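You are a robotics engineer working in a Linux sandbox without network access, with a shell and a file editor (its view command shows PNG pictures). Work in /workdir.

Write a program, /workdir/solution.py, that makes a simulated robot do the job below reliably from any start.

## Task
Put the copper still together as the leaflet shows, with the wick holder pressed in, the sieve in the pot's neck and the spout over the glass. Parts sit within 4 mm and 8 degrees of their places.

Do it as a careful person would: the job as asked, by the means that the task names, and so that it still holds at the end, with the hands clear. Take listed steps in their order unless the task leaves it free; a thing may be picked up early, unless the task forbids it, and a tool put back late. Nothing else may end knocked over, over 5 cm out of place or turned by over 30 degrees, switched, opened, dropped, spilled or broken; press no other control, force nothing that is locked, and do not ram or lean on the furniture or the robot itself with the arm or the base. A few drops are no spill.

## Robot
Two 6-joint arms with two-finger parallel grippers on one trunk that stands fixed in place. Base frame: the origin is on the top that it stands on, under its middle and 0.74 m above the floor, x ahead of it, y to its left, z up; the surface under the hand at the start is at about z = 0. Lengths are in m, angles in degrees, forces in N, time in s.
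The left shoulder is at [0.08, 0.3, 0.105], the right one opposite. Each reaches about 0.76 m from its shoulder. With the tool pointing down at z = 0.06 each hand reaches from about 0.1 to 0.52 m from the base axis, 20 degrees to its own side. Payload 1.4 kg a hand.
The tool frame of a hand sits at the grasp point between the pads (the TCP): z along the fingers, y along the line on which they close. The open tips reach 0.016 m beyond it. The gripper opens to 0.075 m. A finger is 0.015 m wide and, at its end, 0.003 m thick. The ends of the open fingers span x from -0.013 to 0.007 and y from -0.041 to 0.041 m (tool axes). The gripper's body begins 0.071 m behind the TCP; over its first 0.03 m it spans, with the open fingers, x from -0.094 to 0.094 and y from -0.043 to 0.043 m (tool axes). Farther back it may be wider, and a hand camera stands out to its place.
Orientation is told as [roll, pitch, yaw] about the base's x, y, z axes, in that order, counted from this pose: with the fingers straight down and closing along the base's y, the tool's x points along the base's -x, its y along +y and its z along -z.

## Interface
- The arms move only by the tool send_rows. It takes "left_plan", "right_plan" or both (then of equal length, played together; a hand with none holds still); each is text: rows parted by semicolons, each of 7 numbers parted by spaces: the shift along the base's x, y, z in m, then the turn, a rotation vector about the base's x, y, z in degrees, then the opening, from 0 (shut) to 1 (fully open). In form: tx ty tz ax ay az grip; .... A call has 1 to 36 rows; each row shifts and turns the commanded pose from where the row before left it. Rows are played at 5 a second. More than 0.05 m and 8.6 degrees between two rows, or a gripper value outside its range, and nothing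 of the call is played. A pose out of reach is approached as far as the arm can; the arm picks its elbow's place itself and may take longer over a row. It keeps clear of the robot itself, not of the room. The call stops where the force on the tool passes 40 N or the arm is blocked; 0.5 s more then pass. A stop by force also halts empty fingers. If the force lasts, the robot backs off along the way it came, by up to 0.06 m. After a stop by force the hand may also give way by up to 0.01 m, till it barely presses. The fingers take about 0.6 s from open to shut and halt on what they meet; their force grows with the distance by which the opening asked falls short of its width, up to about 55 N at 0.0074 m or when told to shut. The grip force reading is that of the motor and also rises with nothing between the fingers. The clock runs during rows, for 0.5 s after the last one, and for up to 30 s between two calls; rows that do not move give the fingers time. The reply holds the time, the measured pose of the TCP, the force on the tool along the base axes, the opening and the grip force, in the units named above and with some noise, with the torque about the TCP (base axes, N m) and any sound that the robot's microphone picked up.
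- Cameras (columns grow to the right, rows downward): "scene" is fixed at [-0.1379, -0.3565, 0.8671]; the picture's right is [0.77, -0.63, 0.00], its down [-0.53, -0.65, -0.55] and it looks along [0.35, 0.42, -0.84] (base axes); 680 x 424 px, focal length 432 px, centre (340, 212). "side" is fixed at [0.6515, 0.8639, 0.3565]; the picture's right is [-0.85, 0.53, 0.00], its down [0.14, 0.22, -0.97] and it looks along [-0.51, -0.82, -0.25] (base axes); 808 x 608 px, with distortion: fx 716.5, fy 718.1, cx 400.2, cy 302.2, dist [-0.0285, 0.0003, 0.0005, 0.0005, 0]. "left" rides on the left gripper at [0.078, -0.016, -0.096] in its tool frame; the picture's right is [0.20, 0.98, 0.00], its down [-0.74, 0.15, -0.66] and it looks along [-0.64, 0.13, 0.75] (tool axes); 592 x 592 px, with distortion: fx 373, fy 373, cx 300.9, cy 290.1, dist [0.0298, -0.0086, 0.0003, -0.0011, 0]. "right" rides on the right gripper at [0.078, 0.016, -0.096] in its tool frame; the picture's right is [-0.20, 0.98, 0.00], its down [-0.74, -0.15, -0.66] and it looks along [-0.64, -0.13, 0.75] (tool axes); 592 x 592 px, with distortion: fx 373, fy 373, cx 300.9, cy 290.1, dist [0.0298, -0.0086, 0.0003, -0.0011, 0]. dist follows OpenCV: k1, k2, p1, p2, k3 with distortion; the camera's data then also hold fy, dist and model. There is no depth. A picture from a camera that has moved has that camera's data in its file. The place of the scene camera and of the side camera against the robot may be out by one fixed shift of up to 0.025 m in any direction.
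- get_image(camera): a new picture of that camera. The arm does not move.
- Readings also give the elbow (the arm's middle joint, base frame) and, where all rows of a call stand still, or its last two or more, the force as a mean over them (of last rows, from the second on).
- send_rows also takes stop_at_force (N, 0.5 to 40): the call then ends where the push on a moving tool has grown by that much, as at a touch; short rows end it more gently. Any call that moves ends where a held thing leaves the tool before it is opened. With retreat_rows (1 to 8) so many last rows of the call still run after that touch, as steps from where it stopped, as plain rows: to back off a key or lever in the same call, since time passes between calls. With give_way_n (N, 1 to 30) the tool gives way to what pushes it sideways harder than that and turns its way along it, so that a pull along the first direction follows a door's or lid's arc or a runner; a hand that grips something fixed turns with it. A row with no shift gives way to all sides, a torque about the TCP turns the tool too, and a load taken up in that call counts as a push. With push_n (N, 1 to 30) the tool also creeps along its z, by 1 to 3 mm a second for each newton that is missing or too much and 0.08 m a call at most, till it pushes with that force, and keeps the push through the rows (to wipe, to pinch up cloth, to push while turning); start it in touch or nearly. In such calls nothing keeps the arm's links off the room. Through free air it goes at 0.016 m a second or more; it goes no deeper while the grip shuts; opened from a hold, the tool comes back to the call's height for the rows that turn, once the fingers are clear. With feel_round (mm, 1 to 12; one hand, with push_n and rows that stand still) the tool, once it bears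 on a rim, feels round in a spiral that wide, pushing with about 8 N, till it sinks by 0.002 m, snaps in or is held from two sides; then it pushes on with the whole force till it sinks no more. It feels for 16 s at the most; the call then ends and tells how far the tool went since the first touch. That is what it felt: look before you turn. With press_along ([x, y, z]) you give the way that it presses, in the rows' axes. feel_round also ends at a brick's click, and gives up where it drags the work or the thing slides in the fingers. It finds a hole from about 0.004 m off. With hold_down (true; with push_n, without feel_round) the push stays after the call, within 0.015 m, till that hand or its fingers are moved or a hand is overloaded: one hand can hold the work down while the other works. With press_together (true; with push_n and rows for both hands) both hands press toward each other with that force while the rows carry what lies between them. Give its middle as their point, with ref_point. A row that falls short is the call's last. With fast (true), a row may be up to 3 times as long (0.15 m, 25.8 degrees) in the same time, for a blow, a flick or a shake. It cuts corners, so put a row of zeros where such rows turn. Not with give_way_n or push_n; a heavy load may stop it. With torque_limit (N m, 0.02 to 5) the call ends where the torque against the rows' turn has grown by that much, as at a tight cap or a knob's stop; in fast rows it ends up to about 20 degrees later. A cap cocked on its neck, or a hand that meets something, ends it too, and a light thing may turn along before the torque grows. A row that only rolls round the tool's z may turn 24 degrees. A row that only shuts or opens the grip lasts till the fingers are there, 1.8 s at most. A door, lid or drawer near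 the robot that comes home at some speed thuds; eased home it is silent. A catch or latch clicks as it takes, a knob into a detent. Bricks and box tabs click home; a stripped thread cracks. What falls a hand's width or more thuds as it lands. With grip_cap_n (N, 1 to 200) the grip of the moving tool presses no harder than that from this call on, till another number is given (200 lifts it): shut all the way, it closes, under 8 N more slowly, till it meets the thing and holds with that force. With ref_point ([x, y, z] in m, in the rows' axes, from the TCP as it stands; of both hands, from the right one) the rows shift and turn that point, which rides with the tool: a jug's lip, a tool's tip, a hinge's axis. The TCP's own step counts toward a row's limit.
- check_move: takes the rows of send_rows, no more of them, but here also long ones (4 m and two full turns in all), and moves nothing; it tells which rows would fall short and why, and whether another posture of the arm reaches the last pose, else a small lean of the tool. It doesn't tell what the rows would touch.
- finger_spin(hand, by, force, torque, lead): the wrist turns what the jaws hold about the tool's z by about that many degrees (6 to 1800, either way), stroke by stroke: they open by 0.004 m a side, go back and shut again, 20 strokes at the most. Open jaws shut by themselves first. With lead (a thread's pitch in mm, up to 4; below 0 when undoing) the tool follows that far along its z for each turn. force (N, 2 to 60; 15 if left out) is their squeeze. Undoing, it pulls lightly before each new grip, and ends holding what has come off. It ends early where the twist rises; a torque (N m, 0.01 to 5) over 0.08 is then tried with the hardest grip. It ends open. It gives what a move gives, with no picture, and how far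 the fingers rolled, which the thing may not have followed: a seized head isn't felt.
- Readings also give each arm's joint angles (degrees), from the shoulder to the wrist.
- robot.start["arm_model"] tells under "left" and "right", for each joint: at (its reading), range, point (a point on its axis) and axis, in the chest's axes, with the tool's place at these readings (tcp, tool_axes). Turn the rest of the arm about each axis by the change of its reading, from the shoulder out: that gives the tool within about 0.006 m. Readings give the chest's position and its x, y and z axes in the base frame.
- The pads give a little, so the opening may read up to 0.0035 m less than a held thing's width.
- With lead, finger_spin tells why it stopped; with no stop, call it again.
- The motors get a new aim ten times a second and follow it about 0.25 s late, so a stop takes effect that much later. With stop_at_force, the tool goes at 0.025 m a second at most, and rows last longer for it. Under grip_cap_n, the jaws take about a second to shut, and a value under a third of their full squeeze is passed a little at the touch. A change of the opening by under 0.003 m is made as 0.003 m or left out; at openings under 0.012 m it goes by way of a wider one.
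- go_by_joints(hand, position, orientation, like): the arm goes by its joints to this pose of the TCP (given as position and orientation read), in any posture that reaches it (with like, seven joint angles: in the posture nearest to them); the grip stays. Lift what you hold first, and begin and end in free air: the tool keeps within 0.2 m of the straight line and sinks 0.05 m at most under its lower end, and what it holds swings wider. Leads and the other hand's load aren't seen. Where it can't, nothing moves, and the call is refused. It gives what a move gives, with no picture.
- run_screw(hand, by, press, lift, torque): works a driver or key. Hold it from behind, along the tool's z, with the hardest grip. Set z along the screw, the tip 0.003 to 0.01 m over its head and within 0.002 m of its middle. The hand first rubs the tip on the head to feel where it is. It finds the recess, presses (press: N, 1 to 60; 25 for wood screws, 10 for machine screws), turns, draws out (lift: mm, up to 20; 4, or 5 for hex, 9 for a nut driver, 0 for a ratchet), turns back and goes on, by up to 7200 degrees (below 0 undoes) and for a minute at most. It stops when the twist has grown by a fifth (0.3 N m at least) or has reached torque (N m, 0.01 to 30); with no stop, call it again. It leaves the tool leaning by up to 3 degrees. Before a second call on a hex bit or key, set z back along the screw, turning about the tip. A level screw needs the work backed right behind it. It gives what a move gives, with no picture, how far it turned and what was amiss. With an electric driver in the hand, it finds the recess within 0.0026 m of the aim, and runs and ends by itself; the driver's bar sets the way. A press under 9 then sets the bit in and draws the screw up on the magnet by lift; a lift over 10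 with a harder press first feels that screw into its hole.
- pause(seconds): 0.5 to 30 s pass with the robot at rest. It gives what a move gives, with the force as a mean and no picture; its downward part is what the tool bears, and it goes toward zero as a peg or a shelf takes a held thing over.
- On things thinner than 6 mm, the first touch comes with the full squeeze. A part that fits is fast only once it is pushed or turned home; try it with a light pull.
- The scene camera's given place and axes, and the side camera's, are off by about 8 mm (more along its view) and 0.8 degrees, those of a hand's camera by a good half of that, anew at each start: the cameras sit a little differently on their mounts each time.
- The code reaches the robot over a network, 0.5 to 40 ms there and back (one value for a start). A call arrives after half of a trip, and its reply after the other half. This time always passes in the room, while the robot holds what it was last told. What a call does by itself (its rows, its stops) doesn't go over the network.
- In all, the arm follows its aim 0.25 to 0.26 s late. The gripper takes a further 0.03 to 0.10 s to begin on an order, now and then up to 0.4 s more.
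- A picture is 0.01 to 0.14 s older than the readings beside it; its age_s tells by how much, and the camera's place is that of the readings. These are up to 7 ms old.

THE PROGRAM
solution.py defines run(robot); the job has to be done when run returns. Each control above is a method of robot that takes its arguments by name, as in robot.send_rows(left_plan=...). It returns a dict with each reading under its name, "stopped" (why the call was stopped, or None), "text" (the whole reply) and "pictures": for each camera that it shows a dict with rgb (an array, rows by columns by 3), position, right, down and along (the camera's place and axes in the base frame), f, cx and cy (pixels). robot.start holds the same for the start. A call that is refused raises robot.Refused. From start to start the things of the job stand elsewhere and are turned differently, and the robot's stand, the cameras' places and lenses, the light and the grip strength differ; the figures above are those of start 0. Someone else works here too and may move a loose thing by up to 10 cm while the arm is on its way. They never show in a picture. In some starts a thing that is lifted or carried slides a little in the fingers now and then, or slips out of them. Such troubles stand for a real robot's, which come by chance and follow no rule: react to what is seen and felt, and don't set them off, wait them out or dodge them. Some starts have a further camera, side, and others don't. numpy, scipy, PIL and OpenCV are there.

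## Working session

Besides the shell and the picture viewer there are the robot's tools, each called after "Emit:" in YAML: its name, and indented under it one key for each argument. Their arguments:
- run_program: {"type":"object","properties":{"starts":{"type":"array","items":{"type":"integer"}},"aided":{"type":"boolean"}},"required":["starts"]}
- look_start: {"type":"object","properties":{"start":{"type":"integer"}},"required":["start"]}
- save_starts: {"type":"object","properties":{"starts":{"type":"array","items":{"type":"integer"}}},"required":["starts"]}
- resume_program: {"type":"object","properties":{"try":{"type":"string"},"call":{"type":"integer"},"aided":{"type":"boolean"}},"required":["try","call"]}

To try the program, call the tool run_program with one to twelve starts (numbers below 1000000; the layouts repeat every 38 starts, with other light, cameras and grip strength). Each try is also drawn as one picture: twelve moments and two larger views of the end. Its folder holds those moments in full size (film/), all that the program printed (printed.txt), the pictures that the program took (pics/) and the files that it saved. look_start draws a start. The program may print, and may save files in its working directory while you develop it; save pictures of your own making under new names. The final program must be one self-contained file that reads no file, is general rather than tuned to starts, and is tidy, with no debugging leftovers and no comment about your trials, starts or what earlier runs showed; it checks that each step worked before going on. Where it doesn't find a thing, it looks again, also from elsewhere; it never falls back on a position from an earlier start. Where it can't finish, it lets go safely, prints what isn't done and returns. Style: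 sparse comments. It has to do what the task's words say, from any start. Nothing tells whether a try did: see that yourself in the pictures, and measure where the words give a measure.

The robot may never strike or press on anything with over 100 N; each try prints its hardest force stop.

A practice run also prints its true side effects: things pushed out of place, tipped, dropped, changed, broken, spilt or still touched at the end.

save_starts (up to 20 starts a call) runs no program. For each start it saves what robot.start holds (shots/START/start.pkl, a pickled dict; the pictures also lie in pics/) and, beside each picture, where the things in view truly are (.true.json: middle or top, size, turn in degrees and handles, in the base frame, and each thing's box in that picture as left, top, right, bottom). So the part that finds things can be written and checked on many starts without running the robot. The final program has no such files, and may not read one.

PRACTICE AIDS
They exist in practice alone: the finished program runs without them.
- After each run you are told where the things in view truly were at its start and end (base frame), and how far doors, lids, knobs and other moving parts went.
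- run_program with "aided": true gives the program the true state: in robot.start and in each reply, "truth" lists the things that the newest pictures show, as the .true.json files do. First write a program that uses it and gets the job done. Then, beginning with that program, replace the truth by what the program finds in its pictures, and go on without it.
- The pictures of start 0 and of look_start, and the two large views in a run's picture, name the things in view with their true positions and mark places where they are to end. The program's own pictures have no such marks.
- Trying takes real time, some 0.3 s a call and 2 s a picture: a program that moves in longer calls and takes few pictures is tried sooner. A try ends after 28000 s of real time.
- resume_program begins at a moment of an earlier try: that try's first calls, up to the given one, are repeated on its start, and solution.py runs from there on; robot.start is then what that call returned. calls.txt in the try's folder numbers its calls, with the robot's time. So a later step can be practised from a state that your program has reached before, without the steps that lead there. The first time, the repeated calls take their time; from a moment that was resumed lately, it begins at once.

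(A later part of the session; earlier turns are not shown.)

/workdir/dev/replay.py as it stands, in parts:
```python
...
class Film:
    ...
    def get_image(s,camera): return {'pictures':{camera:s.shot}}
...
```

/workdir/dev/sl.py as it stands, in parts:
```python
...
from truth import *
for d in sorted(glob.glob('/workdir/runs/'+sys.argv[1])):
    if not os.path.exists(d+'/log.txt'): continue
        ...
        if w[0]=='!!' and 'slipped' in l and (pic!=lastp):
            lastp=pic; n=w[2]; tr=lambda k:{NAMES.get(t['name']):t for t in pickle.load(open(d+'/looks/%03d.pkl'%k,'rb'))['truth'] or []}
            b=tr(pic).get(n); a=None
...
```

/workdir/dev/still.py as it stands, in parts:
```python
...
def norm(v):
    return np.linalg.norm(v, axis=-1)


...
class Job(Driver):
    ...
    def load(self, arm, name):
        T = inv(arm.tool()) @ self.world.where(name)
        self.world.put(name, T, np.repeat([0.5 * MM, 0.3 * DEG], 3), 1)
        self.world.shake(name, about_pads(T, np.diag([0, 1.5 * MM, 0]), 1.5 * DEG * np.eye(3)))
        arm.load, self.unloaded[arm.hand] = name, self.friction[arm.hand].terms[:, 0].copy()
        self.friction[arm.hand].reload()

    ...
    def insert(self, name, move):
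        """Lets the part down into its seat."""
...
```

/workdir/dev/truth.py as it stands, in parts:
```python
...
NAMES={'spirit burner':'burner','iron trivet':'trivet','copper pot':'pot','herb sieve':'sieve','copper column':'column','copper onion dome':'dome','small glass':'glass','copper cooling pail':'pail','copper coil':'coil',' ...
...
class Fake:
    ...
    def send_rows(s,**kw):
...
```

View /workdir/tmp/a.jpg

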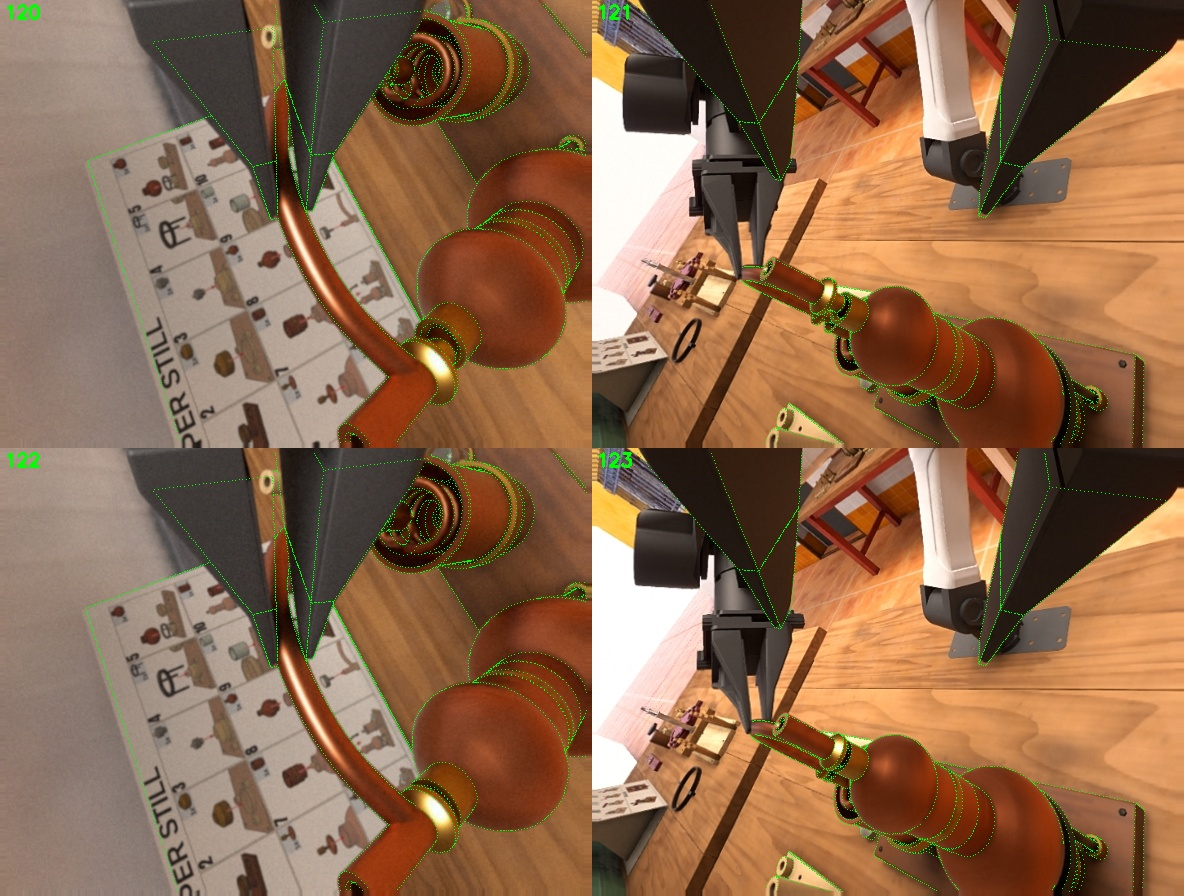

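```bash
cd /workdir/dev; cat > probe.py <<'E'
from wrap import *
def show(robot,tag):
    r=robot.get_image(camera='left'); tr={NAMES.get(t['name']):t for t in r['truth']}
    print(tag,' '.join('%s%s/%d'%(n[:4],[round(1e3*c) for c in tr[n]['centre']],tr[n]['tilt']) for n in('pipe','dome','column','pot','coil') if n in tr))
def run(robot):
    show(robot,'start')
    for k in range(8):
        r=robot.send_rows(right_plan='-0.0001 0.00004 -0.001 -0.03 -0.04 0 0')
        show(robot,'%d z %.1f F %s %s'%(k,r['right_position'][2]*1e3,r['right_contact_force'],[l for l in r['text'].split('\n') if 'heard' in l]))
E
cat > ../solution.py <<'E'
import sys; sys.path.insert(0,'/workdir/dev')
from probe import run
E
sed -n '374,378p' ../runs/034_start225/calls.txt; awk '/ADVANCE thermometer/{f=1} f' ../runs/034_start226/log.txt | grep -v "^ADV" | cut -c1-190 | head -34
```

```text
374 535.3 s send_rows
375 535.3 s get_image
376 535.8 s get_image
377 537.9 s send_rows
378 540.8 s send_rows
  plan thermometer right w 32 gap 46 d 12 seat lean 52 52 0.2s
  pick thermometer 
  pic 133 c439 r 0.3s pipe:0.00/0 ther:0.80/1962 | pipe[-11.8  -3.6  -0.6]/0.1(0.0) ther[-11.9  -5.   -0.8]/0.0(0.0)
  pic 134 c441 r 0.4s pipe:0.00/0 ther:0.81/2701 | pipe[-11.8  -3.6  -0.6]/0.1(0.0) ther[-11.9  -4.9  -0.8]/0.0(0.0)
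  pic 135 c444 r 0.3s ther:0.76/3222 | pipe[-11.8  -3.7  -0.7]/0.1(0.0) ther[-11.9  -4.9  -0.8]/0.0(0.0)
  pic 136 c449 r 0.3s pipe:0.00/0 ther:0.69/3868 | pipe[-11.8  -3.7  -0.7]/0.1(0.0) ther[-11.4  -5.   -0.3]/0.1(0.0)
  plan thermometer right w 30 gap 44 d 0 seat lean None 52 0.1s
  insert thermometer 
  pic 137 c453 r 0.3s colu:0.09/235 pipe:0.86/10455 ther:0.62/3815 | pipe[-11.8  -3.5  -0.6]/0.1(0.0) ther[-10.6  -3.7   0.3]/0.6(1.0)
  pic 138 c455 r 0.3s pot:0.08/350 pipe:0.83/11718 ther:0.63/3498 | pipe[-10.8  -3.5  -0.7]/0.1(0.0) ther[-11.1  -3.7   0.9]/1.2(2.0)
  pic 139 c460 r 0.4s pipe:0.82/11593 ther:0.66/3499 | pipe[-10.9  -3.6  -0.7]/0.1(1.0) ther[-9.6 -3.7 -0.1]/0.2(2.0)
  release right 
  pic 140 c464 r 0.5s pipe:0.71/8422 ther:0.70/2861 | pipe[-28.9 -11.5   8.3]/0.1(9.0) ther[-9.7 -4.2 -1.7]/7.8(9.0)
  inspect thermometer 
  pic 141 c466 r 0.5s triv:0.09/576 pail:0.45/4472 colu:0.17/941 coil:0.41/2504 pipe:0.18/6261 ther:0.81/4989 | pipe[-27.9 -11.5   8.4]/0.1(10.0) ther[-10.1  -4.1  -2.5]/9.2(10.0)
  inspect thermometer 
  pic 142 c468 r 0.4s pail:0.44/5143 colu:0.47/1848 coil:0.36/3378 pipe:0.21/6671 ther:0.81/2738 | pipe[-27.9 -11.4   8.4]/0.1(10.0) ther[-9.8 -4.2 -2. ]/9.4(10.0)
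  plan thermometer left w 30 gap 44 d 3 seat lean 53 60 0.3s
  pick thermometer 
  pic 143 c471 l 0.3s pipe:0.39/5337 ther:0.60/1773 | pipe[-27.9 -11.4   8.4]/0.1(10.0) ther[-10.6  -5.1  -0.7]/9.8(10.0)
  pic 144 c473 l 0.3s pipe:0.34/9111 ther:0.66/2276 | pipe[-27.9 -11.4   8.4]/0.1(10.0) ther[-10.6  -5.1  -0.7]/9.8(10.0)
  pic 145 c476 l 0.4s pipe:0.37/13560 ther:0.73/3905 | pipe[-27.9 -11.4   8.4]/0.1(10.0) ther[-10.5  -5.1  -0.7]/9.8(10.0)
  pic 146 c480 l 0.3s pipe:0.37/12189 ther:0.77/4387 dome:0.48/1246 | pipe[-27.9  -9.4  10.4]/0.1(12.0) ther[-10.1  -4.9  -1. ]/9.9(10.0)
  plan thermometer left w 30 gap 44 d 0 seat lean None 60 0.1s
  insert thermometer 
  pic 147 c482 l 0.3s pipe:0.32/14010 ther:0.79/4390 dome:0.11/755 | pipe[-26.9  -9.4  10.4]/0.1(12.0) ther[-9.8 -4.4 -0.2]/0.4(1.0)
  pic 148 c484 l 0.3s pipe:0.24/12591 ther:0.77/4409 | pipe[-26.9  -9.4  10.4]/0.1(12.0) ther[-10.6  -4.9   0.2]/0.4(0.0)
  pic 149 c487 l 0.3s pipe:0.28/10342 ther:0.70/4070 | pipe[-26.9  -9.4  10.4]/0.1(12.0) ther[-10.7  -3.8  -1.2]/0.1(1.0)
  release left 
   SOUND ['heard: thud, thud, thud']
  forget thermometer
  pic 150 c491 l 0.2s pipe:0.21/7974 ther:0.00/2195 | 
  pic 151 c493 r 0.2s  | 
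  pic 152 c495 l 0.4s pail:0.35/1498 coil:0.22/924 pipe:0.02/134 | 
```

Emit:
resume_program:
  try: "034_start225"
  call: 376
  aided: true

```text
start 225: the program ran to its end; ended at 542 s after 17 calls; force stops 0; side effects: still neck is still touched; picture: runs/035_start225/film.png
truly, at the start (base frame, m): spirit burner middle [0.177, 0.02, 0.015], turned 35.0 degrees; iron trivet middle [0.145, 0.143, 0.034], turned 151.0 degrees; copper pot middle [0.453, 0.057, 0.045], turned 118.0 degrees; herb sieve middle [0.22, -0.204, 0.019], turned -118.0 degrees; copper column middle [0.306, -0.016, 0.029], turned -144.0 degrees; copper onion dome middle [0.133, -0.116, 0.037], turned -66.0 degrees; small glass middle [0.46, -0.251, 0.02], turned -121.0 degrees; copper cooling pail middle [0.349, -0.559, 0.045], turned -58.0 degrees; copper coil middle [0.219, -0.488, 0.024], turned -176.0 degrees; swan neck pipe middle [0.47, -0.535, 0.077], turned -90.0 degrees; round thermometer middle [0.367, -0.446, 0.016], turned 27.0 degrees; wick holder middle [0.503, -0.335, 0.011], turned -176.0 degrees; leaflet middle [0.649, -0.25, 0.133], turned -90.0 degrees
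truly, at the end (base frame, m): spirit burner middle [0.329, -0.176, 0.035], turned 124.0 degrees; iron trivet middle [0.33, -0.175, 0.054], turned 150.0 degrees; copper pot middle [0.33, -0.176, 0.125], turned 101.0 degrees; herb sieve middle [0.33, -0.175, 0.169], turned -180.0 degrees; copper column middle [0.329, -0.176, 0.187], turned -87.0 degrees; copper onion dome middle [0.329, -0.175, 0.24], turned -67.0 degrees; small glass middle [0.33, -0.37, 0.04], turned 100.0 degrees; copper cooling pail middle [0.329, -0.318, 0.115], turned -91.0 degrees; copper coil middle [0.331, -0.305, 0.135], turned 113.0 degrees; swan neck pipe middle [0.33, -0.24, 0.252], turned -90.0 degrees; round thermometer middle [0.367, -0.446, 0.016], turned 27.0 degrees; wick holder middle [0.329, -0.176, 0.055], turned 110.0 degrees; leaflet middle [0.649, -0.25, 0.133], turned -90.0 degrees
start pipe[330, -240, 256]/1 dome[329, -175, 240]/0 colu[329, -176, 187]/0 pot[330, -176, 125]/0 coil[330, -305, 135]/1
0 z 323.9 F [0.1, -1.0, 0.1] [] pipe[330, -240, 255]/1 dome[329, -175, 240]/0 colu[329, -176, 187]/0 pot[330, -176, 125]/0 coil[330, -305, 135]/1
1 z 322.3 F [-0.3, -0.8, -0.4] [] pipe[330, -240, 253]/1 dome[329, -175, 240]/0 colu[329, -176, 187]/0 pot[330, -176, 125]/0 coil[330, -305, 135]/1
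2 z 322.5 F [-0.1, -0.1, -0.1] [] pipe[330, -240, 253]/1 dome[329, -175, 240]/0 colu[329, -176, 187]/0 pot[330, -176, 125]/0 coil[330, -305, 135]/1
3 z 320.7 F [-0.2, -0.4, -0.3] [] pipe[330, -240, 252]/1 dome[329, -175, 240]/0 colu[329, -176, 187]/0 pot[330, -176, 125]/0 coil[330, -305, 135]/1
4 z 320.6 F [0.8, -1.5, 0.3] [] pipe[330, -240, 252]/1 dome[329, -175, 240]/0 colu[329, -176, 187]/0 pot[330, -176, 125]/0 coil[330, -305, 135]/1
5 z 320.2 F [1.1, -0.2, 0.5] [] pipe[330, -240, 251]/1 dome[329, -175, 240]/0 colu[329, -176, 187]/0 pot[330, -176, 125]/0 coil[330, -305, 135]/1
6 z 320.1 F [0.6, 0.1, 1.2] [] pipe[330, -240, 251]/2 dome[329, -175, 240]/0 colu[329, -176, 187]/0 pot[330, -176, 125]/0 coil[331, -305, 135]/1
7 z 320.0 F [0.4, -0.2, 1.6] [] pipe[330, -240, 252]/2 dome[329, -175, 240]/0 colu[329, -176, 187]/0 pot[330, -176, 125]/0 coil[331, -305, 135]/1
```

```bash
cd /workdir/dev; ls ../runs/034_start225/ ../runs/035_start225; grep -E "^(45[6-9]|46[0-4]) " ../runs/034_start226/trace.txt; grep -n "thud" ../runs/028_start214/log.txt | head -5; python3 rv.py 034_start226 138,139,140,141 fit
```

```text
../runs/034_start225/:
calls.txt
end.pkl
film
film.png
log.txt
looks
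pics
printed.txt
snaps
solution.py
trace.txt

../runs/035_start225:
calls.txt
film
film.png
pics
printed.txt
solution.py
456 r 3 cmd [ 3.1 -1.7 -0.5  0.6 -0.3 -0.6] at [270.5  70.9 358.8] [ 43.3 -36.5   2.6] F [ 0.1  1.  -0.5] gap 29.1
457 r 3 cmd [-1.2  0.8  0.8  0.  -0.5 -0.1] at [269.7  72.  358.6] [ 43.5 -36.5   2.4] F [1.3 0.8 0.4] gap 29.1
458 r 3 cmd [ 0.6 -1.1  1.   0.2 -0.1  0.5] at [270.5  70.9 360.9] [ 44.1 -36.9   2.1] F [-0.3  0.9  1. ] gap 29.1
459 r 6 cmd [-0.4  0.7 -8.5 -0.2 -0.4 -0.3] at [270.1  70.3 354.1] [ 44.2 -37.    1.9] F [-0.1  0.5  0.9] gap 29.1
461 r 8 cmd [ -0.4  -0.3 -11.2   0.1  -0.    0. ] at [268.5  70.9 344.1] [ 44.5 -37.2   2. ] F [-0.3  0.8  1.3] gap 28.8
462 r 3 cmd [0. 0. 0. 0. 0. 0.] at [268.3  72.  354.6] [ 47.1 -38.1   0.3] F [1.2 0.1 1.6] gap 45.0
463 r 6 cmd [-22.7 -36.6  38.6   1.9  -0.7   0.4] at [247.6  38.6 379.7] [ 47.1 -38.2   0.4] F [ 0.6  0.7 -0.2] gap 45.0
231:   SOUND ['heard: thud, thud']
236:   SOUND ['heard: thud, thud, thud, thud']
381:   SOUND ['heard: thud']
```

View /workdir/tmp/a.jpg

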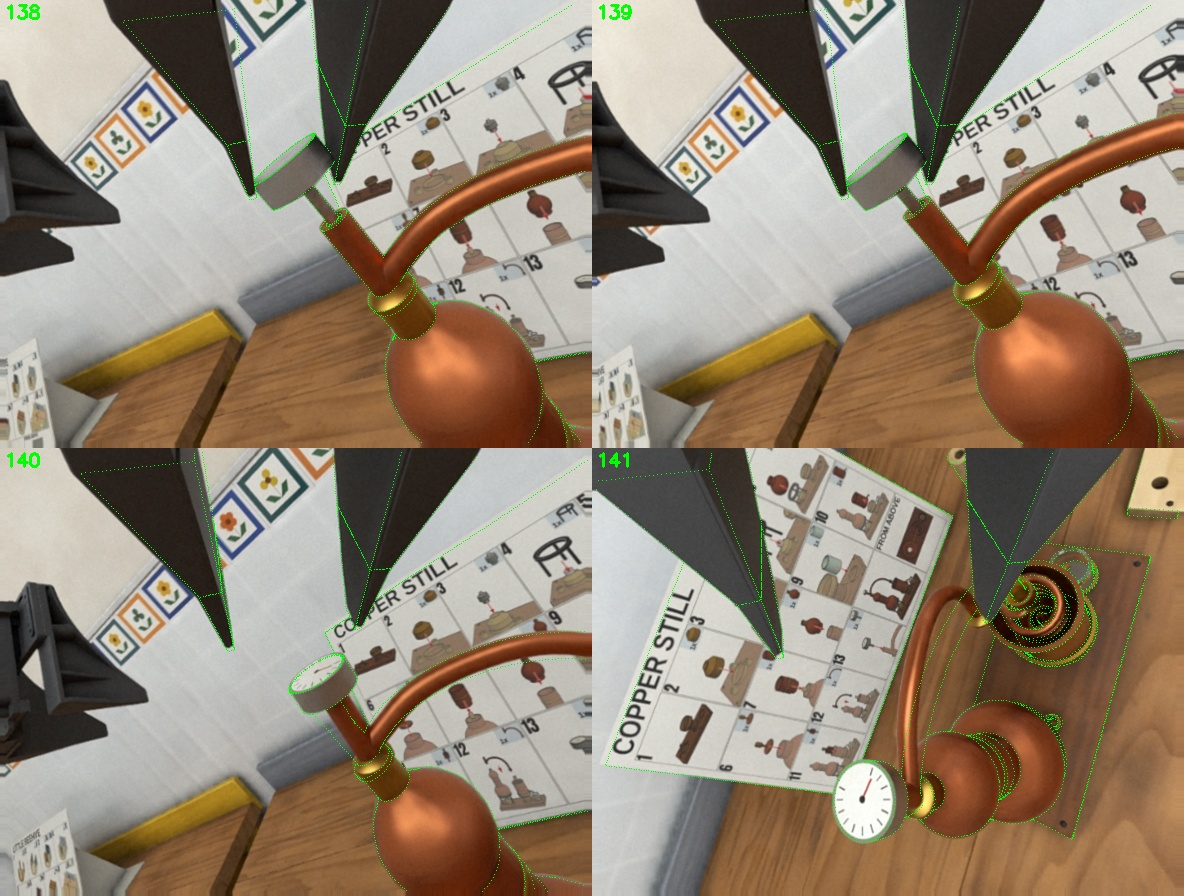

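```bash
cd /workdir/dev; sed -n '218,238p' ../runs/028_start214/log.txt | cut -c1-200; ls ../runs/028_start214/trace.txt
```

```text
  insert pipe 
  pic 112 c383 r 0.4s pipe:0.82/13289 dome:0.87/13769 | dome[3.2 1.3 0.3]/0.1(0.0) pipe[ 2.9  0.1 -0.2]/5.5(5.0)
  pic 113 c385 r 0.4s pipe:0.82/13432 dome:0.85/12465 | dome[3.2 1.3 0.2]/0.1(0.0) pipe[ 3.2  0.5 -0.6]/0.5(0.0)
  inspect pipe
  pic 114 c387 l 0.4s coil:0.26/916 triv:0.19/663 pail:0.10/907 pipe:0.41/2987 dome:0.41/5584 colu:0.39/1300 | dome[3.2 1.3 0.2]/0.1(0.0) pipe[ 3.2 -0.5 -0.1]/0.5(0.0)
  pic 115 c394 r 0.3s pipe:0.80/13660 dome:0.88/11536 | dome[3.2 0.3 0.3]/0.1(0.0) pipe[ 2.6 -0.5 -0.6]/0.5(1.0)
  pic 116 c395 l 0.3s coil:0.22/782 triv:0.20/515 pail:0.16/1253 pipe:0.25/3074 dome:0.40/5424 colu:0.45/1201 | dome[3.2 0.3 0.3]/0.1(0.0) pipe[ 2.6 -0.5 -0.6]/0.5(1.0)
  pic 117 c397 r 0.3s pipe:0.79/13942 dome:0.90/12116 | dome[3.2 0.3 0.3]/0.1(0.0) pipe[ 2.5 -0.9 -0.2]/0.1(1.0)
  pic 118 c398 l 0.4s coil:0.20/793 triv:0.21/527 pail:0.11/1387 pipe:0.28/3394 dome:0.49/5252 colu:0.44/1191 | dome[3.2 0.3 0.3]/0.1(0.0) pipe[ 2.5 -0.9 -0.2]/0.1(1.0)
  pic 119 c407 r 0.4s pipe:0.81/13243 dome:0.88/11835 | dome[3.2 0.3 0.3]/0.1(0.0) pipe[ 2.1 -0.2 -0.8]/0.7(1.0)
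  pic 120 c408 l 0.4s coil:0.23/870 triv:0.22/440 pail:0.11/1308 pipe:0.40/2744 dome:0.33/4792 colu:0.38/1206 | dome[3.3 0.3 0.3]/0.1(0.0) pipe[ 2.1 -0.3 -0.8]/0.7(1.0)
  pic 121 c410 r 0.4s pipe:0.78/14042 dome:0.90/11944 | dome[3.3 0.3 0.3]/0.1(0.0) pipe[ 2.6  0.1 -0.5]/0.2(1.0)
  pic 122 c411 l 0.4s coil:0.25/947 triv:0.21/666 pail:0.10/976 pipe:0.31/3007 dome:0.45/5046 colu:0.43/1259 | dome[3.3 0.3 0.3]/0.1(0.0) pipe[ 2.6  0.1 -0.5]/0.2(1.0)
   SOUND ['heard: thud, thud']
  pic 123 c420 r 0.4s pipe:0.70/14092 dome:0.00/12301 colu:0.02/8990 | dome[227.3  73.3 192.3]/0.1(41.0) pipe[ 3.6  1.2 -1. ]/8.3(8.0)
  pic 124 c421 l 0.4s coil:0.16/455 triv:0.07/305 pail:0.17/1210 pipe:0.53/3403 dome:0.01/5304 colu:0.05/1513 | dome[313.3  61.3 208.3]/0.1(70.0) pipe[ 3.1  0.6 -0.7]/8.3(8.0)
  forget dome
  pic 125 c423 r 0.4s pipe:0.82/12364 dome:0.00/12265 colu:0.02/6437 | pipe[ 3.7  0.3 -0.4]/0.1(1.0)
   SOUND ['heard: thud, thud, thud, thud']
!! the dome has gone
ADVANCE dome call 424 t 592 cpu 74ls: cannot access '../runs/028_start214/trace.txt': No such file or directory
```

```bash
cd /workdir/dev; cat > kicks.py <<'E'
"""kicks.py RUNGLOB: seated parts that jumped between two pictures"""
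import sys,glob,pickle,os,re,collections
from truth import *
cnt=collections.Counter(); runs=0
for d in sorted(glob.glob('/workdir/runs/'+sys.argv[1])):
    if not os.path.exists(d+'/log.txt'): continue
    step={}; cur=''
    for l in open(d+'/log.txt'):
        w=l.split()
        if not w: continue
        if w[0] in('pick','insert','lay','press'): cur=w[0]+' '+w[1]; cnt[cur]+=w[0]=='insert'
        elif w[0]=='release': cur+=' rel'
        elif w[0]=='pic': step[int(w[1])]=cur
    last={}; runs+=1; shown=0
    for k in sorted(step):
        f=d+'/looks/%03d.pkl'%k
        if not os.path.exists(f): continue
        l=pickle.load(open(f,'rb')); ev=[]
        for t in l['truth'] or []:
            n=NAMES.get(t['name'])
            if n in l['done'] and n in last and n not in('wick',):
                k0,o=last[n]; dp=norm(np.subtract(t['centre'],o['centre']))*1e3; dy=(t['yaw']-o['yaw']+180)%360-180
                if dp>2.9 or abs(dy)>float(sys.argv[2]): ev.append('%s %.0fmm %.0f(%d)'%(n[:4],dp,dy,k-k0))
            if n in l['done']: last[n]=k,t
            else: last.pop(n,None)
        if ev and shown<3: print(d[-12:],k,step[k],ev); shown+=1
print(runs,{k:v for k,v in cnt.items() if v})
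E
python3 kicks.py '0[23]*' 12 | cut -c1-200
```

```text
023_start121 133 insert thermometer ['pot 200mm 112(1)', 'siev 342mm 115(1)', 'colu 358mm 98(1)', 'dome 354mm -124(1)', 'glas 4mm -11(1)', 'pipe 68mm -66(1)']
023_start121 134 pick thermometer ['pipe 341mm 21(1)']
023_start121 135 pick thermometer ['pipe 88mm -67(1)']
028_start214 123 insert pipe ['colu 221mm -134(1)', 'dome 304mm -36(1)']
028_start214 124 insert pipe ['colu 145mm 4(1)', 'dome 88mm -149(1)']
028_start214 125 insert pipe ['colu 490mm 175(1)']
033_start227 75 insert dome ['colu 5mm 1(1)']
033_start227 76 insert dome ['colu 5mm 0(1)']
034_start225 124 insert pipe rel ['triv 111mm -70(1)', 'pot 211mm -21(1)', 'siev 271mm -12(1)', 'colu 194mm 68(1)', 'dome 298mm 28(1)']
034_start226 140 insert thermometer rel ['pipe 22mm 16(1)']
034_start230 130 lay dome ['pot 4mm 1(1)', 'siev 4mm 0(1)', 'colu 4mm 1(1)']
034_start230 131 lay dome rel ['colu 3mm 0(1)']
034_start230 161 lay dome ['pot 3mm -1(1)', 'siev 5mm 0(1)', 'colu 5mm 0(1)']
034_start233 120 insert pipe rel ['coil 3mm 0(1)']
034_start235 109 pick thermometer ['pipe 3mm 2(1)']
80 {'insert burner': 68, 'insert wick': 55, 'insert trivet': 50, 'insert pot': 51, 'insert sieve': 50, 'insert column': 52, 'insert dome': 62, 'insert glass': 49, 'insert pail': 55, 'insert coil': 83,
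```

```bash
cd /workdir/dev; cat > probe.py <<'E'
from wrap import *
def state(robot):
    r=robot.get_image(camera='left'); return {NAMES.get(t['name']):t for t in r['truth']}
def show(tr): return ' '.join('%s%s/%d/%d'%(n[:4],[round(1e3*c) for c in tr[n]['centre']],tr[n]['tilt'],tr[n]['yaw']) for n in('pipe','dome','pot','coil') if n in tr)
def move(robot,d,n=6):
    d=np.r_[d,np.zeros(6-len(d))]*[1e-3,1e-3,1e-3,1,1,1]/n
    r=robot.send_rows(right_plan=';'.join([' '.join('%.6f'%v for v in d)+' 0']*n)); return r,[l for l in r['text'].split('\n') if 'heard' in l]
def run(robot):
    for k in range(24):
        for s in (1,-1):
            r,h=move(robot,s*np.array([-.8,.3,-7,-.2,-.3,0])*(1+.03*(k//4)))
            if h or s>0 and k%3==0:
                print(k,s,'z %.1f'%(r['right_position'][2]*1e3),r['right_contact_force'],h,show(state(robot)))
            if h: return
E
```

```text
(no output)
```

Emit:
resume_program:
  try: "034_start225"
  call: 376
  aided: true

```text
start 225: the program ran to its end; ended at 553 s after 13 calls; force stops 0; side effects: still neck is still touched; picture: runs/036_start225/film.png
truly, at the start (base frame, m): spirit burner middle [0.177, 0.02, 0.015], turned 35.0 degrees; iron trivet middle [0.145, 0.143, 0.034], turned 151.0 degrees; copper pot middle [0.453, 0.057, 0.045], turned 118.0 degrees; herb sieve middle [0.22, -0.204, 0.019], turned -118.0 degrees; copper column middle [0.306, -0.016, 0.029], turned -144.0 degrees; copper onion dome middle [0.133, -0.116, 0.037], turned -66.0 degrees; small glass middle [0.46, -0.251, 0.02], turned -121.0 degrees; copper cooling pail middle [0.349, -0.559, 0.045], turned -58.0 degrees; copper coil middle [0.219, -0.488, 0.024], turned -176.0 degrees; swan neck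 pipe middle [0.47, -0.535, 0.077], turned -90.0 degrees; round thermometer middle [0.367, -0.446, 0.016], turned 27.0 degrees; wick holder middle [0.503, -0.335, 0.011], turned -176.0 degrees; leaflet middle [0.649, -0.25, 0.133], turned -90.0 degrees
truly, at the end (base frame, m): spirit burner middle [0.329, -0.176, 0.035], turned 124.0 degrees; iron trivet middle [0.349, -0.183, 0.055], turned 139.0 degrees; copper pot middle [0.352, -0.18, 0.126], turned 90.0 degrees; herb sieve middle [0.354, -0.178, 0.169], turned 175.0 degrees; copper column middle [0.49, -0.05, 0.091], turned -11.0 degrees; copper onion dome middle [0.491, -0.061, 0.038], turned -42.0 degrees; small glass middle [0.33, -0.37, 0.04], turned 100.0 degrees; copper cooling pail middle [0.329, -0.319, 0.115], turned -92.0 degrees; copper coil middle [0.332, -0.306, 0.135], turned 118.0 degrees; swan neck pipe middle [0.329, -0.238, 0.265], turned -80.0 degrees; round thermometer middle [0.367, -0.446, 0.016], turned 27.0 degrees; wick holder middle [0.329, -0.176, 0.055], turned 110.0 degrees; leaflet middle [0.649, -0.25, 0.133], turned -90.0 degrees
0 1 z 320.1 [0.3, -0.7, 1.9] [] pipe[330, -240, 252]/2/-90 dome[329, -175, 240]/0/-67 pot[330, -176, 125]/0/101 coil[331, -305, 135]/1/113
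3 1 z 320.2 [0.4, -0.4, 0.9] [] pipe[330, -240, 252]/2/-90 dome[329, -175, 240]/0/-67 pot[330, -176, 125]/0/101 coil[331, -305, 135]/1/113
4 -1 z 331.2 [-0.2, 1.1, -0.8] ['heard: thud'] pipe[329, -238, 265]/4/-80 dome[489, -64, 38]/171/-43 pot[354, -177, 127]/5/90 coil[332, -306, 135]/3/118
```

```bash
cd /workdir/dev; cat > probe.py <<'E'
from wrap import *
def state(robot):
    r=robot.get_image(camera='left'); return {NAMES.get(t['name']):t for t in r['truth']}
def show(tr): return ' '.join('%s%s/%d/%d'%(n[:4],[round(1e3*c) for c in tr[n]['centre']],tr[n]['tilt'],tr[n]['yaw']) for n in('pipe','dome') if n in tr)
def move(robot,d,n=6,**k):
    d=np.r_[d,np.zeros(6-len(d))]*[1e-3,1e-3,1e-3,1,1,1]/n
    r=robot.send_rows(right_plan=';'.join([' '.join('%.6f'%v for v in d)+' 0']*n),**k); return r,[l for l in r['text'].split('\n') if 'heard' in l]
def run(robot):
    print(robot.start['right_grasp_force'])
    r,h=move(robot,[0,0,0],2,grip_cap_n=4); print(r['right_grasp_force'],r['right_finger_gap'],show(state(robot))); z={}
    for k in range(80):
        for s in (1,-1):
            r,h=move(robot,s*np.array([-.8,.3,-7,-.2,-.3,0])*(1+.01*(k%7))); h=h or r['stopped']; zz=r['right_position'][2]*1e3
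            if h or s>0 and k%16==0 or abs(zz-z.get(s,zz))>1.5:
                print(k,s,'z %.1f'%zz,r['right_contact_force'],r['right_grasp_force'],h,show(state(robot)))
            z[s]=zz
            if h: return
E
```

```text
(no output)
```

Emit:
resume_program:
  try: "034_start225"
  call: 376
  aided: true

```text
start 225: the program ran to its end; ended at 818 s after 169 calls; force stops 0; side effects: still neck is still touched; picture: runs/037_start225/film.png
truly, at the start (base frame, m): spirit burner middle [0.177, 0.02, 0.015], turned 35.0 degrees; iron trivet middle [0.145, 0.143, 0.034], turned 151.0 degrees; copper pot middle [0.453, 0.057, 0.045], turned 118.0 degrees; herb sieve middle [0.22, -0.204, 0.019], turned -118.0 degrees; copper column middle [0.306, -0.016, 0.029], turned -144.0 degrees; copper onion dome middle [0.133, -0.116, 0.037], turned -66.0 degrees; small glass middle [0.46, -0.251, 0.02], turned -121.0 degrees; copper cooling pail middle [0.349, -0.559, 0.045], turned -58.0 degrees; copper coil middle [0.219, -0.488, 0.024], turned -176.0 degrees; swan neck pipe middle [0.47, -0.535, 0.077], turned -90.0 degrees; round thermometer middle [0.367, -0.446, 0.016], turned 27.0 degrees; wick holder middle [0.503, -0.335, 0.011], turned -176.0 degrees; leaflet middle [0.649, -0.25, 0.133], turned -90.0 degrees
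truly, at the end (base frame, m): spirit burner middle [0.329, -0.176, 0.035], turned 124.0 degrees; iron trivet middle [0.33, -0.174, 0.054], turned 150.0 degrees; copper pot middle [0.33, -0.174, 0.125], turned 103.0 degrees; copper column middle [0.33, -0.174, 0.187], turned -83.0 degrees; copper onion dome middle [0.329, -0.174, 0.24], turned -60.0 degrees; small glass middle [0.33, -0.37, 0.04], turned 100.0 degrees; copper cooling pail middle [0.33, -0.318, 0.115], turned -91.0 degrees; copper coil middle [0.333, -0.305, 0.135], turned 117.0 degrees; swan neck pipe middle [0.331, -0.239, 0.252], turned -89.0 degrees; round thermometer middle [0.367, -0.446, 0.016], turned 27.0 degrees; wick holder middle [0.329, -0.176, 0.055], turned 110.0 degrees; leaflet middle [0.649, -0.25, 0.133], turned -90.0 degrees
53.2
6.1 0.0105 pipe[330, -240, 256]/1/-90 dome[329, -175, 240]/0/-68
0 1 z 324.2 [0.4, -0.1, -0.3] 2.4 None pipe[331, -240, 258]/4/-89 dome[329, -175, 240]/1/-59
1 1 z 319.2 [0.4, -1.3, 0.2] 2.4 None pipe[331, -240, 252]/4/-90 dome[329, -174, 240]/0/-59
16 1 z 319.4 [-0.3, -0.5, 1.0] 1.8 None pipe[331, -240, 252]/4/-90 dome[329, -174, 240]/0/-59
24 -1 z 321.1 [-0.7, 0.7, -1.3] 2.3 None pipe[331, -240, 253]/4/-90 dome[329, -174, 240]/0/-59
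32 1 z 319.1 [1.0, -0.8, 0.7] 2.1 None pipe[331, -240, 252]/3/-89 dome[329, -174, 240]/0/-60
48 1 z 319.4 [0.0, -0.4, 1.7] 2.2 None pipe[331, -239, 251]/4/-89 dome[329, -174, 240]/0/-60
64 1 z 319.1 [1.0, -0.8, 1.3] 2.1 None pipe[331, -239, 251]/3/-89 dome[329, -174, 240]/0/-60
```

```bash
cd /workdir/dev; cat > probe.py <<'E'
from wrap import *
SEED,CAP,LOW,HIGH=1,6,320.8,327.5
def state(robot):
    r=robot.get_image(camera='left'); return {NAMES.get(t['name']):t for t in r['truth']}
def show(tr): return ' '.join('%s%s/%d/%d'%(n[:4],[round(1e3*c) for c in tr[n]['centre']],tr[n]['tilt'],tr[n]['yaw']) for n in('pipe','dome') if n in tr)
def move(robot,d,n=6,**k):
    d=np.r_[d,np.zeros(6-len(d))]*[1e-3,1e-3,1e-3,1,1,1]/n
    r=robot.send_rows(right_plan=';'.join([' '.join('%.6f'%v for v in d)+' 0']*n),**k); return r,[l for l in r['text'].split('\n') if 'heard' in l]
def run(robot):
    rng=np.random.default_rng(SEED); aim=np.zeros(6); ends={1:np.array([-.8,.3,-6,-.2,-.3,0]),-1:np.array([.5,-.2,5,.1,.2,0])}
    for cap,count in((CAP,40),(200,40)):
        move(robot,[0,0,0],2,grip_cap_n=cap); old=state(robot); print('cap',cap,show(old))
        for k in range(count):
            for s in (1,-1):
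                to=ends[s]+np.r_[rng.normal(0,.5,2),0,0,0,0]; r,h=move(robot,to-aim); aim=to; h=h or r['stopped']; zz=r['right_position'][2]*1e3
                ends[s][2]+=np.clip(.4*((LOW if s>0 else HIGH)-zz),-1,1)
                if h or s>0:
                    tr=state(robot); jump=any(abs(tr[n]['yaw']-old[n]['yaw'])>3 or abs(tr[n]['tilt']-old[n]['tilt'])>1.5 for n in('pipe','dome') if n in tr and n in old); old=tr
                    if h or jump or k==count-1: print(k,s,'z %.1f'%zz,r['right_contact_force'],h,show(tr),ends[1][2],ends[-1][2])
                if h: return
E
```

```text
(no output)
```

Emit:
resume_program:
  try: "034_start225"
  call: 376
  aided: true

```text
start 225: the program ran to its end; ended at 801 s after 227 calls; force stops 0; side effects: still pot is still touched; still neck is still touched; picture: runs/038_start225/film.png
truly, at the start (base frame, m): spirit burner middle [0.177, 0.02, 0.015], turned 35.0 degrees; iron trivet middle [0.145, 0.143, 0.034], turned 151.0 degrees; copper pot middle [0.453, 0.057, 0.045], turned 118.0 degrees; herb sieve middle [0.22, -0.204, 0.019], turned -118.0 degrees; copper column middle [0.306, -0.016, 0.029], turned -144.0 degrees; copper onion dome middle [0.133, -0.116, 0.037], turned -66.0 degrees; small glass middle [0.46, -0.251, 0.02], turned -121.0 degrees; copper cooling pail middle [0.349, -0.559, 0.045], turned -58.0 degrees; copper coil middle [0.219, -0.488, 0.024], turned -176.0 degrees; swan neck pipe middle [0.47, -0.535, 0.077], turned -90.0 degrees; round thermometer middle [0.367, -0.446, 0.016], turned 27.0 degrees; wick holder middle [0.503, -0.335, 0.011], turned -176.0 degrees; leaflet middle [0.649, -0.25, 0.133], turned -90.0 degrees
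truly, at the end (base frame, m): spirit burner middle [0.33, -0.176, 0.035], turned 123.0 degrees; iron trivet middle [0.261, -0.223, 0.065], turned 79.0 degrees; copper pot middle [0.152, -0.229, 0.042], turned 162.0 degrees; herb sieve middle [0.116, -0.162, 0.042], turned 20.0 degrees; copper column middle [0.125, -0.151, 0.029], turned -127.0 degrees; copper onion dome middle [-0.008, -0.139, 0.026], turned 41.0 degrees; small glass middle [0.33, -0.37, 0.04], turned 100.0 degrees; copper cooling pail middle [0.33, -0.318, 0.115], turned -89.0 degrees; copper coil middle [0.329, -0.304, 0.135], turned 125.0 degrees; swan neck pipe middle [0.326, -0.238, 0.266], turned -81.0 degrees; round thermometer middle [0.367, -0.446, 0.016], turned 27.0 degrees; wick holder middle [0.33, -0.176, 0.055], turned 109.0 degrees; leaflet middle [0.649, -0.25, 0.133], turned -90.0 degrees
cap 6 pipe[330, -240, 256]/1/-90 dome[329, -175, 240]/0/-68
39 1 z 320.2 [0.1, 0.1, 0.9] None pipe[329, -242, 252]/3/-90 dome[328, -176, 240]/1/-69 -3.0799999999998597 8.839999999999918
cap 200 pipe[329, -242, 260]/3/-90 dome[328, -176, 240]/0/-69
33 -1 z 331.4 [0.0, 1.1, -0.4] ['heard: thud, thud'] pipe[326, -238, 266]/3/-81 dome[-4, -136, 26]/107/41 -1.9999999999997748 9.079999999999975
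```

```bash
cd /workdir/dev; awk '/ADVANCE thermometer/{f=1} f' ../runs/034_start230/log.txt | grep -v "^ADV" | cut -c1-170 | head -22; echo; awk '/dome has slipped/{f=1} f' ../runs/034_start230/log.txt | grep -v "^ADV" | cut -c1-170 | head -24; echo; awk '/ADVANCE pail/{f=1} f' ../runs/034_start232/log.txt | grep -v "^ADV" | cut -c1-150 | head -32
```

```text
  plan thermometer left w 30 gap 44 d 12 lay lean 8 50 5.7s
  pick thermometer 
  pic 216 c734 l 0.4s pipe:0.00/0 ther:0.83/2057 | pipe[ 0.9 -3.  -0.3]/0.1(0.0) ther[-0.7 -1.  -0.8]/0.0(0.0)
  pic 217 c736 l 0.4s glas:0.02/448 pipe:0.00/0 ther:0.82/3557 | pipe[ 0.9 -3.  -0.3]/0.1(0.0) ther[-0.6 -1.  -0.8]/0.0(0.0)
  pic 218 c739 l 0.3s glas:0.02/100 pipe:0.00/0 ther:0.80/4917 | pipe[ 0.9 -3.  -0.3]/0.1(0.0) ther[-0.6 -1.  -0.8]/0.0(0.0)
  pic 219 c743 l 0.3s pipe:0.00/0 ther:0.80/5080 | pipe[ 0.9 -3.  -0.3]/0.1(0.0) ther[-0.7 -0.5 -0. ]/0.4(1.0)
  plan thermometer left w 29 gap 43 d 0 lay lean None 49 3.4s
  lay thermometer 
  pic 220 c746 l 0.4s ther:0.46/4926 | pipe[ 0.9 -3.  -0.3]/0.1(0.0) ther[-1.7 -4.1  0.1]/57.1(58.0)
  pic 221 c747 l 0.3s ther:0.51/4751 | pipe[ 0.9 -3.  -0.3]/0.1(0.0) ther[-1.7 -4.  -0.1]/56.6(58.0)
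  release left 
  pic 222 c752 l 0.5s ther:0.74/3458 | pipe[ 0.9 -3.  -0.3]/0.1(0.0) ther[-2.1 -4.1 -0.6]/56.3(57.0)
  plan thermometer right w 30 gap 44 d 12 seat lean 26 82 0.2s
  pick thermometer 
  pic 223 c756 r 0.5s pipe:0.00/0 pot:0.14/268 triv:0.29/340 ther:0.63/1630 | pipe[ 0.9 -3.  -0.3]/0.1(0.0) ther[-1.7 -3.  -0.1]/56.9(57.0)
  pic 224 c758 r 0.5s pipe:0.00/0 ther:0.75/3176 | pipe[ 0.9 -3.  -0.3]/0.1(0.0) ther[-1.6 -2.9 -0.1]/56.8(57.0)
  pic 225 c761 r 0.3s pipe:0.00/0 ther:0.81/4746 | pipe[ 0.9 -3.  -0.3]/0.1(0.0) ther[-1.6 -2.9 -0.2]/56.8(57.0)
  pic 226 c768 r 0.3s pipe:0.00/0 ther:0.78/5259 | pipe[ 0.8 -3.  -0.3]/0.1(0.0) ther[-1.5 -3.2  0.4]/57.4(57.0)
  plan thermometer right w 29 gap 43 d 0 seat lean None 83 0.1s
  insert thermometer 
  pic 227 c770 r 0.2s pipe:0.82/28639 ther:0.60/4308 | pipe[ 0.9 -3.3 -0.6]/0.2(0.0) ther[ 2.1 -3.8  0.3]/0.1(0.0)
  pic 228 c772 r 0.3s pipe:0.77/30561 ther:0.54/4691 | pipe[ 0.9 -3.3 -0.6]/0.3(0.0) ther[ 2.5 -3.2  1.2]/0.4(1.0)

!! the dome has slipped out of the hand
  pic 136 c471 l 0.1s  | colu[ 0.2 -1.9 -0.1]/0.0(0.0)
  pic 137 c473 r 0.7s dome:0.61/4148 | colu[ 0.3 -1.9 -0.1]/0.0(0.0) dome[ 6.  -3.9 10. ]/0.0(105.0)
  plan dome right w 19 gap 33 d 4 seat lean 68 68 0.1s
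  pick dome 
  pic 138 c476 r 1.1s boar:0.33/16704 leaf:0.34/11705 colu:0.48/1028 coil:0.47/5826 pipe:0.40/11067 pot:0.42/2619 burn:0.04/576 triv:0.13/301 ther:0.15/321 wick:0.20/160 
!! the dome lies elsewhere
  plan dome left w 19 gap 33 d 9 lay lean 37 68 0.4s
  pick dome 
  forget dome
  pic 139 c480 l 0.3s pipe:0.47/8708 dome:0.03/6735 | colu[ 0.3 -1.9 -0.1]/0.0(0.0)
!! the dome has gone
  pic 140 c482 r 0.5s  | colu[ 0.3 -1.8 -0.1]/0.0(0.0)
  pic 141 c484 l 0.5s  | colu[ 0.3 -1.8 -0.1]/0.0(0.0)
  pic 142 c486 l 1.1s pail:0.36/1973 dome:0.78/8185 | colu[ 0.3 -1.8 -0.1]/0.0(0.0) dome[-2.8 -3.8  0.5]/104.8(105.0)
  plan dome left w 19 gap 33 d 9 lay lean 37 68 0.4s
  pick dome 
  forget dome
  pic 143 c489 l 0.3s pipe:0.46/9707 dome:0.05/7008 | colu[ 0.3 -1.8 -0.1]/0.0(0.0)
!! the dome has gone
  pic 144 c491 l 0.8s dome:0.70/5513 | colu[ 0.3 -1.8 -0.1]/0.0(0.0) dome[ -1.7 -11.9 -10.7]/95.4(105.0)
  plan dome right w 59 gap 73 d 2 lay lean 10 68 1.2s
  pick dome 
  pic 145 c494 r 0.6s dome:0.56/12999 | colu[ 0.3 -1.9 -0.1]/0.0(0.0) dome[-3.3 -4.9  0.1]/105.5(105.0)

  seek_spout
  pic 87 c314 r 0.3s boar:0.00/0 pail:0.91/21949 | pail[-9.1 18.4 -0.2]/0.0(0.0)
  pic 88 c316 r 0.4s boar:0.87/19138 pail:0.88/26574 | pail[-9.  19.5 -0.1]/0.0(0.0)
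  pic 89 c318 r 0.6s boar:0.88/12636 pail:0.85/20978 | pail[-8.8 19.5 -0.1]/0.0(0.0)
  pic 90 c320 r 0.4s boar:0.75/14147 coil:0.19/456 pail:0.89/29360 | pail[-8.7 19.5 -0.1]/0.0(0.0)
  plan pail right w 4 gap 24 d 7 lay lean 15 15 0.3s
  pick pail 
  pic 91 c322 r 0.7s boar:0.87/29856 pail:0.91/22501 | pail[16.1 13.9 -0.1]/0.0(0.0)
  pic 92 c324 r 0.6s boar:0.87/33603 pail:0.93/32702 | pail[16.2 13.9 -0.1]/0.0(0.0)
  pic 93 c328 r 0.6s boar:0.84/39349 pail:0.94/45868 | pail[16.2 13.9 -0.1]/0.0(0.0)
  pic 94 c334 r 0.5s boar:0.89/37454 pail:0.93/48448 | pail[17.6 13.2 -0.9]/1.5(1.0)
  plan pail right w 6 gap 24 d 0 lay lean None 15 0.2s
  lay pail 
  pic 95 c337 r 0.4s boar:0.77/15402 pail:0.92/49067 | pail[-8.3 13.1 -1.1]/0.5(0.0)
  release right 
  pic 96 c342 r 0.5s boar:0.86/24711 pail:0.93/32127 | pail[-8.1 12.7 -0.2]/0.2(0.0)
  seek_spout
  pic 97 c344 r 0.6s boar:0.91/41547 pail:0.90/21249 | pail[-8.2 12.8  0.1]/0.1(0.0)
  pic 98 c346 r 0.6s boar:0.89/35674 coil:0.33/1081 pail:0.91/20880 | pail[-8.5 12.9 -0.2]/0.0(0.0)
  pic 99 c348 r 0.6s boar:0.89/55656 pail:0.93/29273 wick:0.35/105 | pail[-8.6 13.  -0.2]/0.0(0.0)
  pic 100 c350 r 0.6s boar:0.94/51280 pail:0.93/22313 | pail[-8.6 13.  -0.2]/0.0(0.0)
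  plan pail left w 4 gap 24 d 7 lay lean 15 15 0.3s
  pick pail 
  pic 101 c353 l 0.4s boar:0.89/30083 coil:0.40/195 pail:0.91/20184 | pail[-20.4  -5.7  -0.1]/0.0(0.0)
  pic 102 c355 l 0.5s boar:0.87/27573 pail:0.92/30685 | pail[-20.4  -5.8  -0.1]/0.1(0.0)
  pic 103 c359 l 0.4s boar:0.92/23331 pail:0.93/41743 | pail[-20.4  -5.9  -0. ]/0.1(0.0)
  pic 104 c366 l 0.2s boar:0.92/22766 pail:0.91/45209 | pail[-19.5  -6.8  -0.1]/1.2(1.0)
  plan pail left w 6 gap 24 d 0 lay lean None 15 0.2s
  lay pail 
  pic 105 c368 l 0.4s boar:0.73/7769 pail:0.89/44345 | pail[  3.1 -21.7  -0.4]/0.5(1.0)
  release left 
  pic 106 c373 l 0.7s boar:0.88/17020 ther:0.50/385 pail:0.91/31708 glas:0.13/367 | pail[  3.2 -21.2  -0.7]/0.2(0.0)
```

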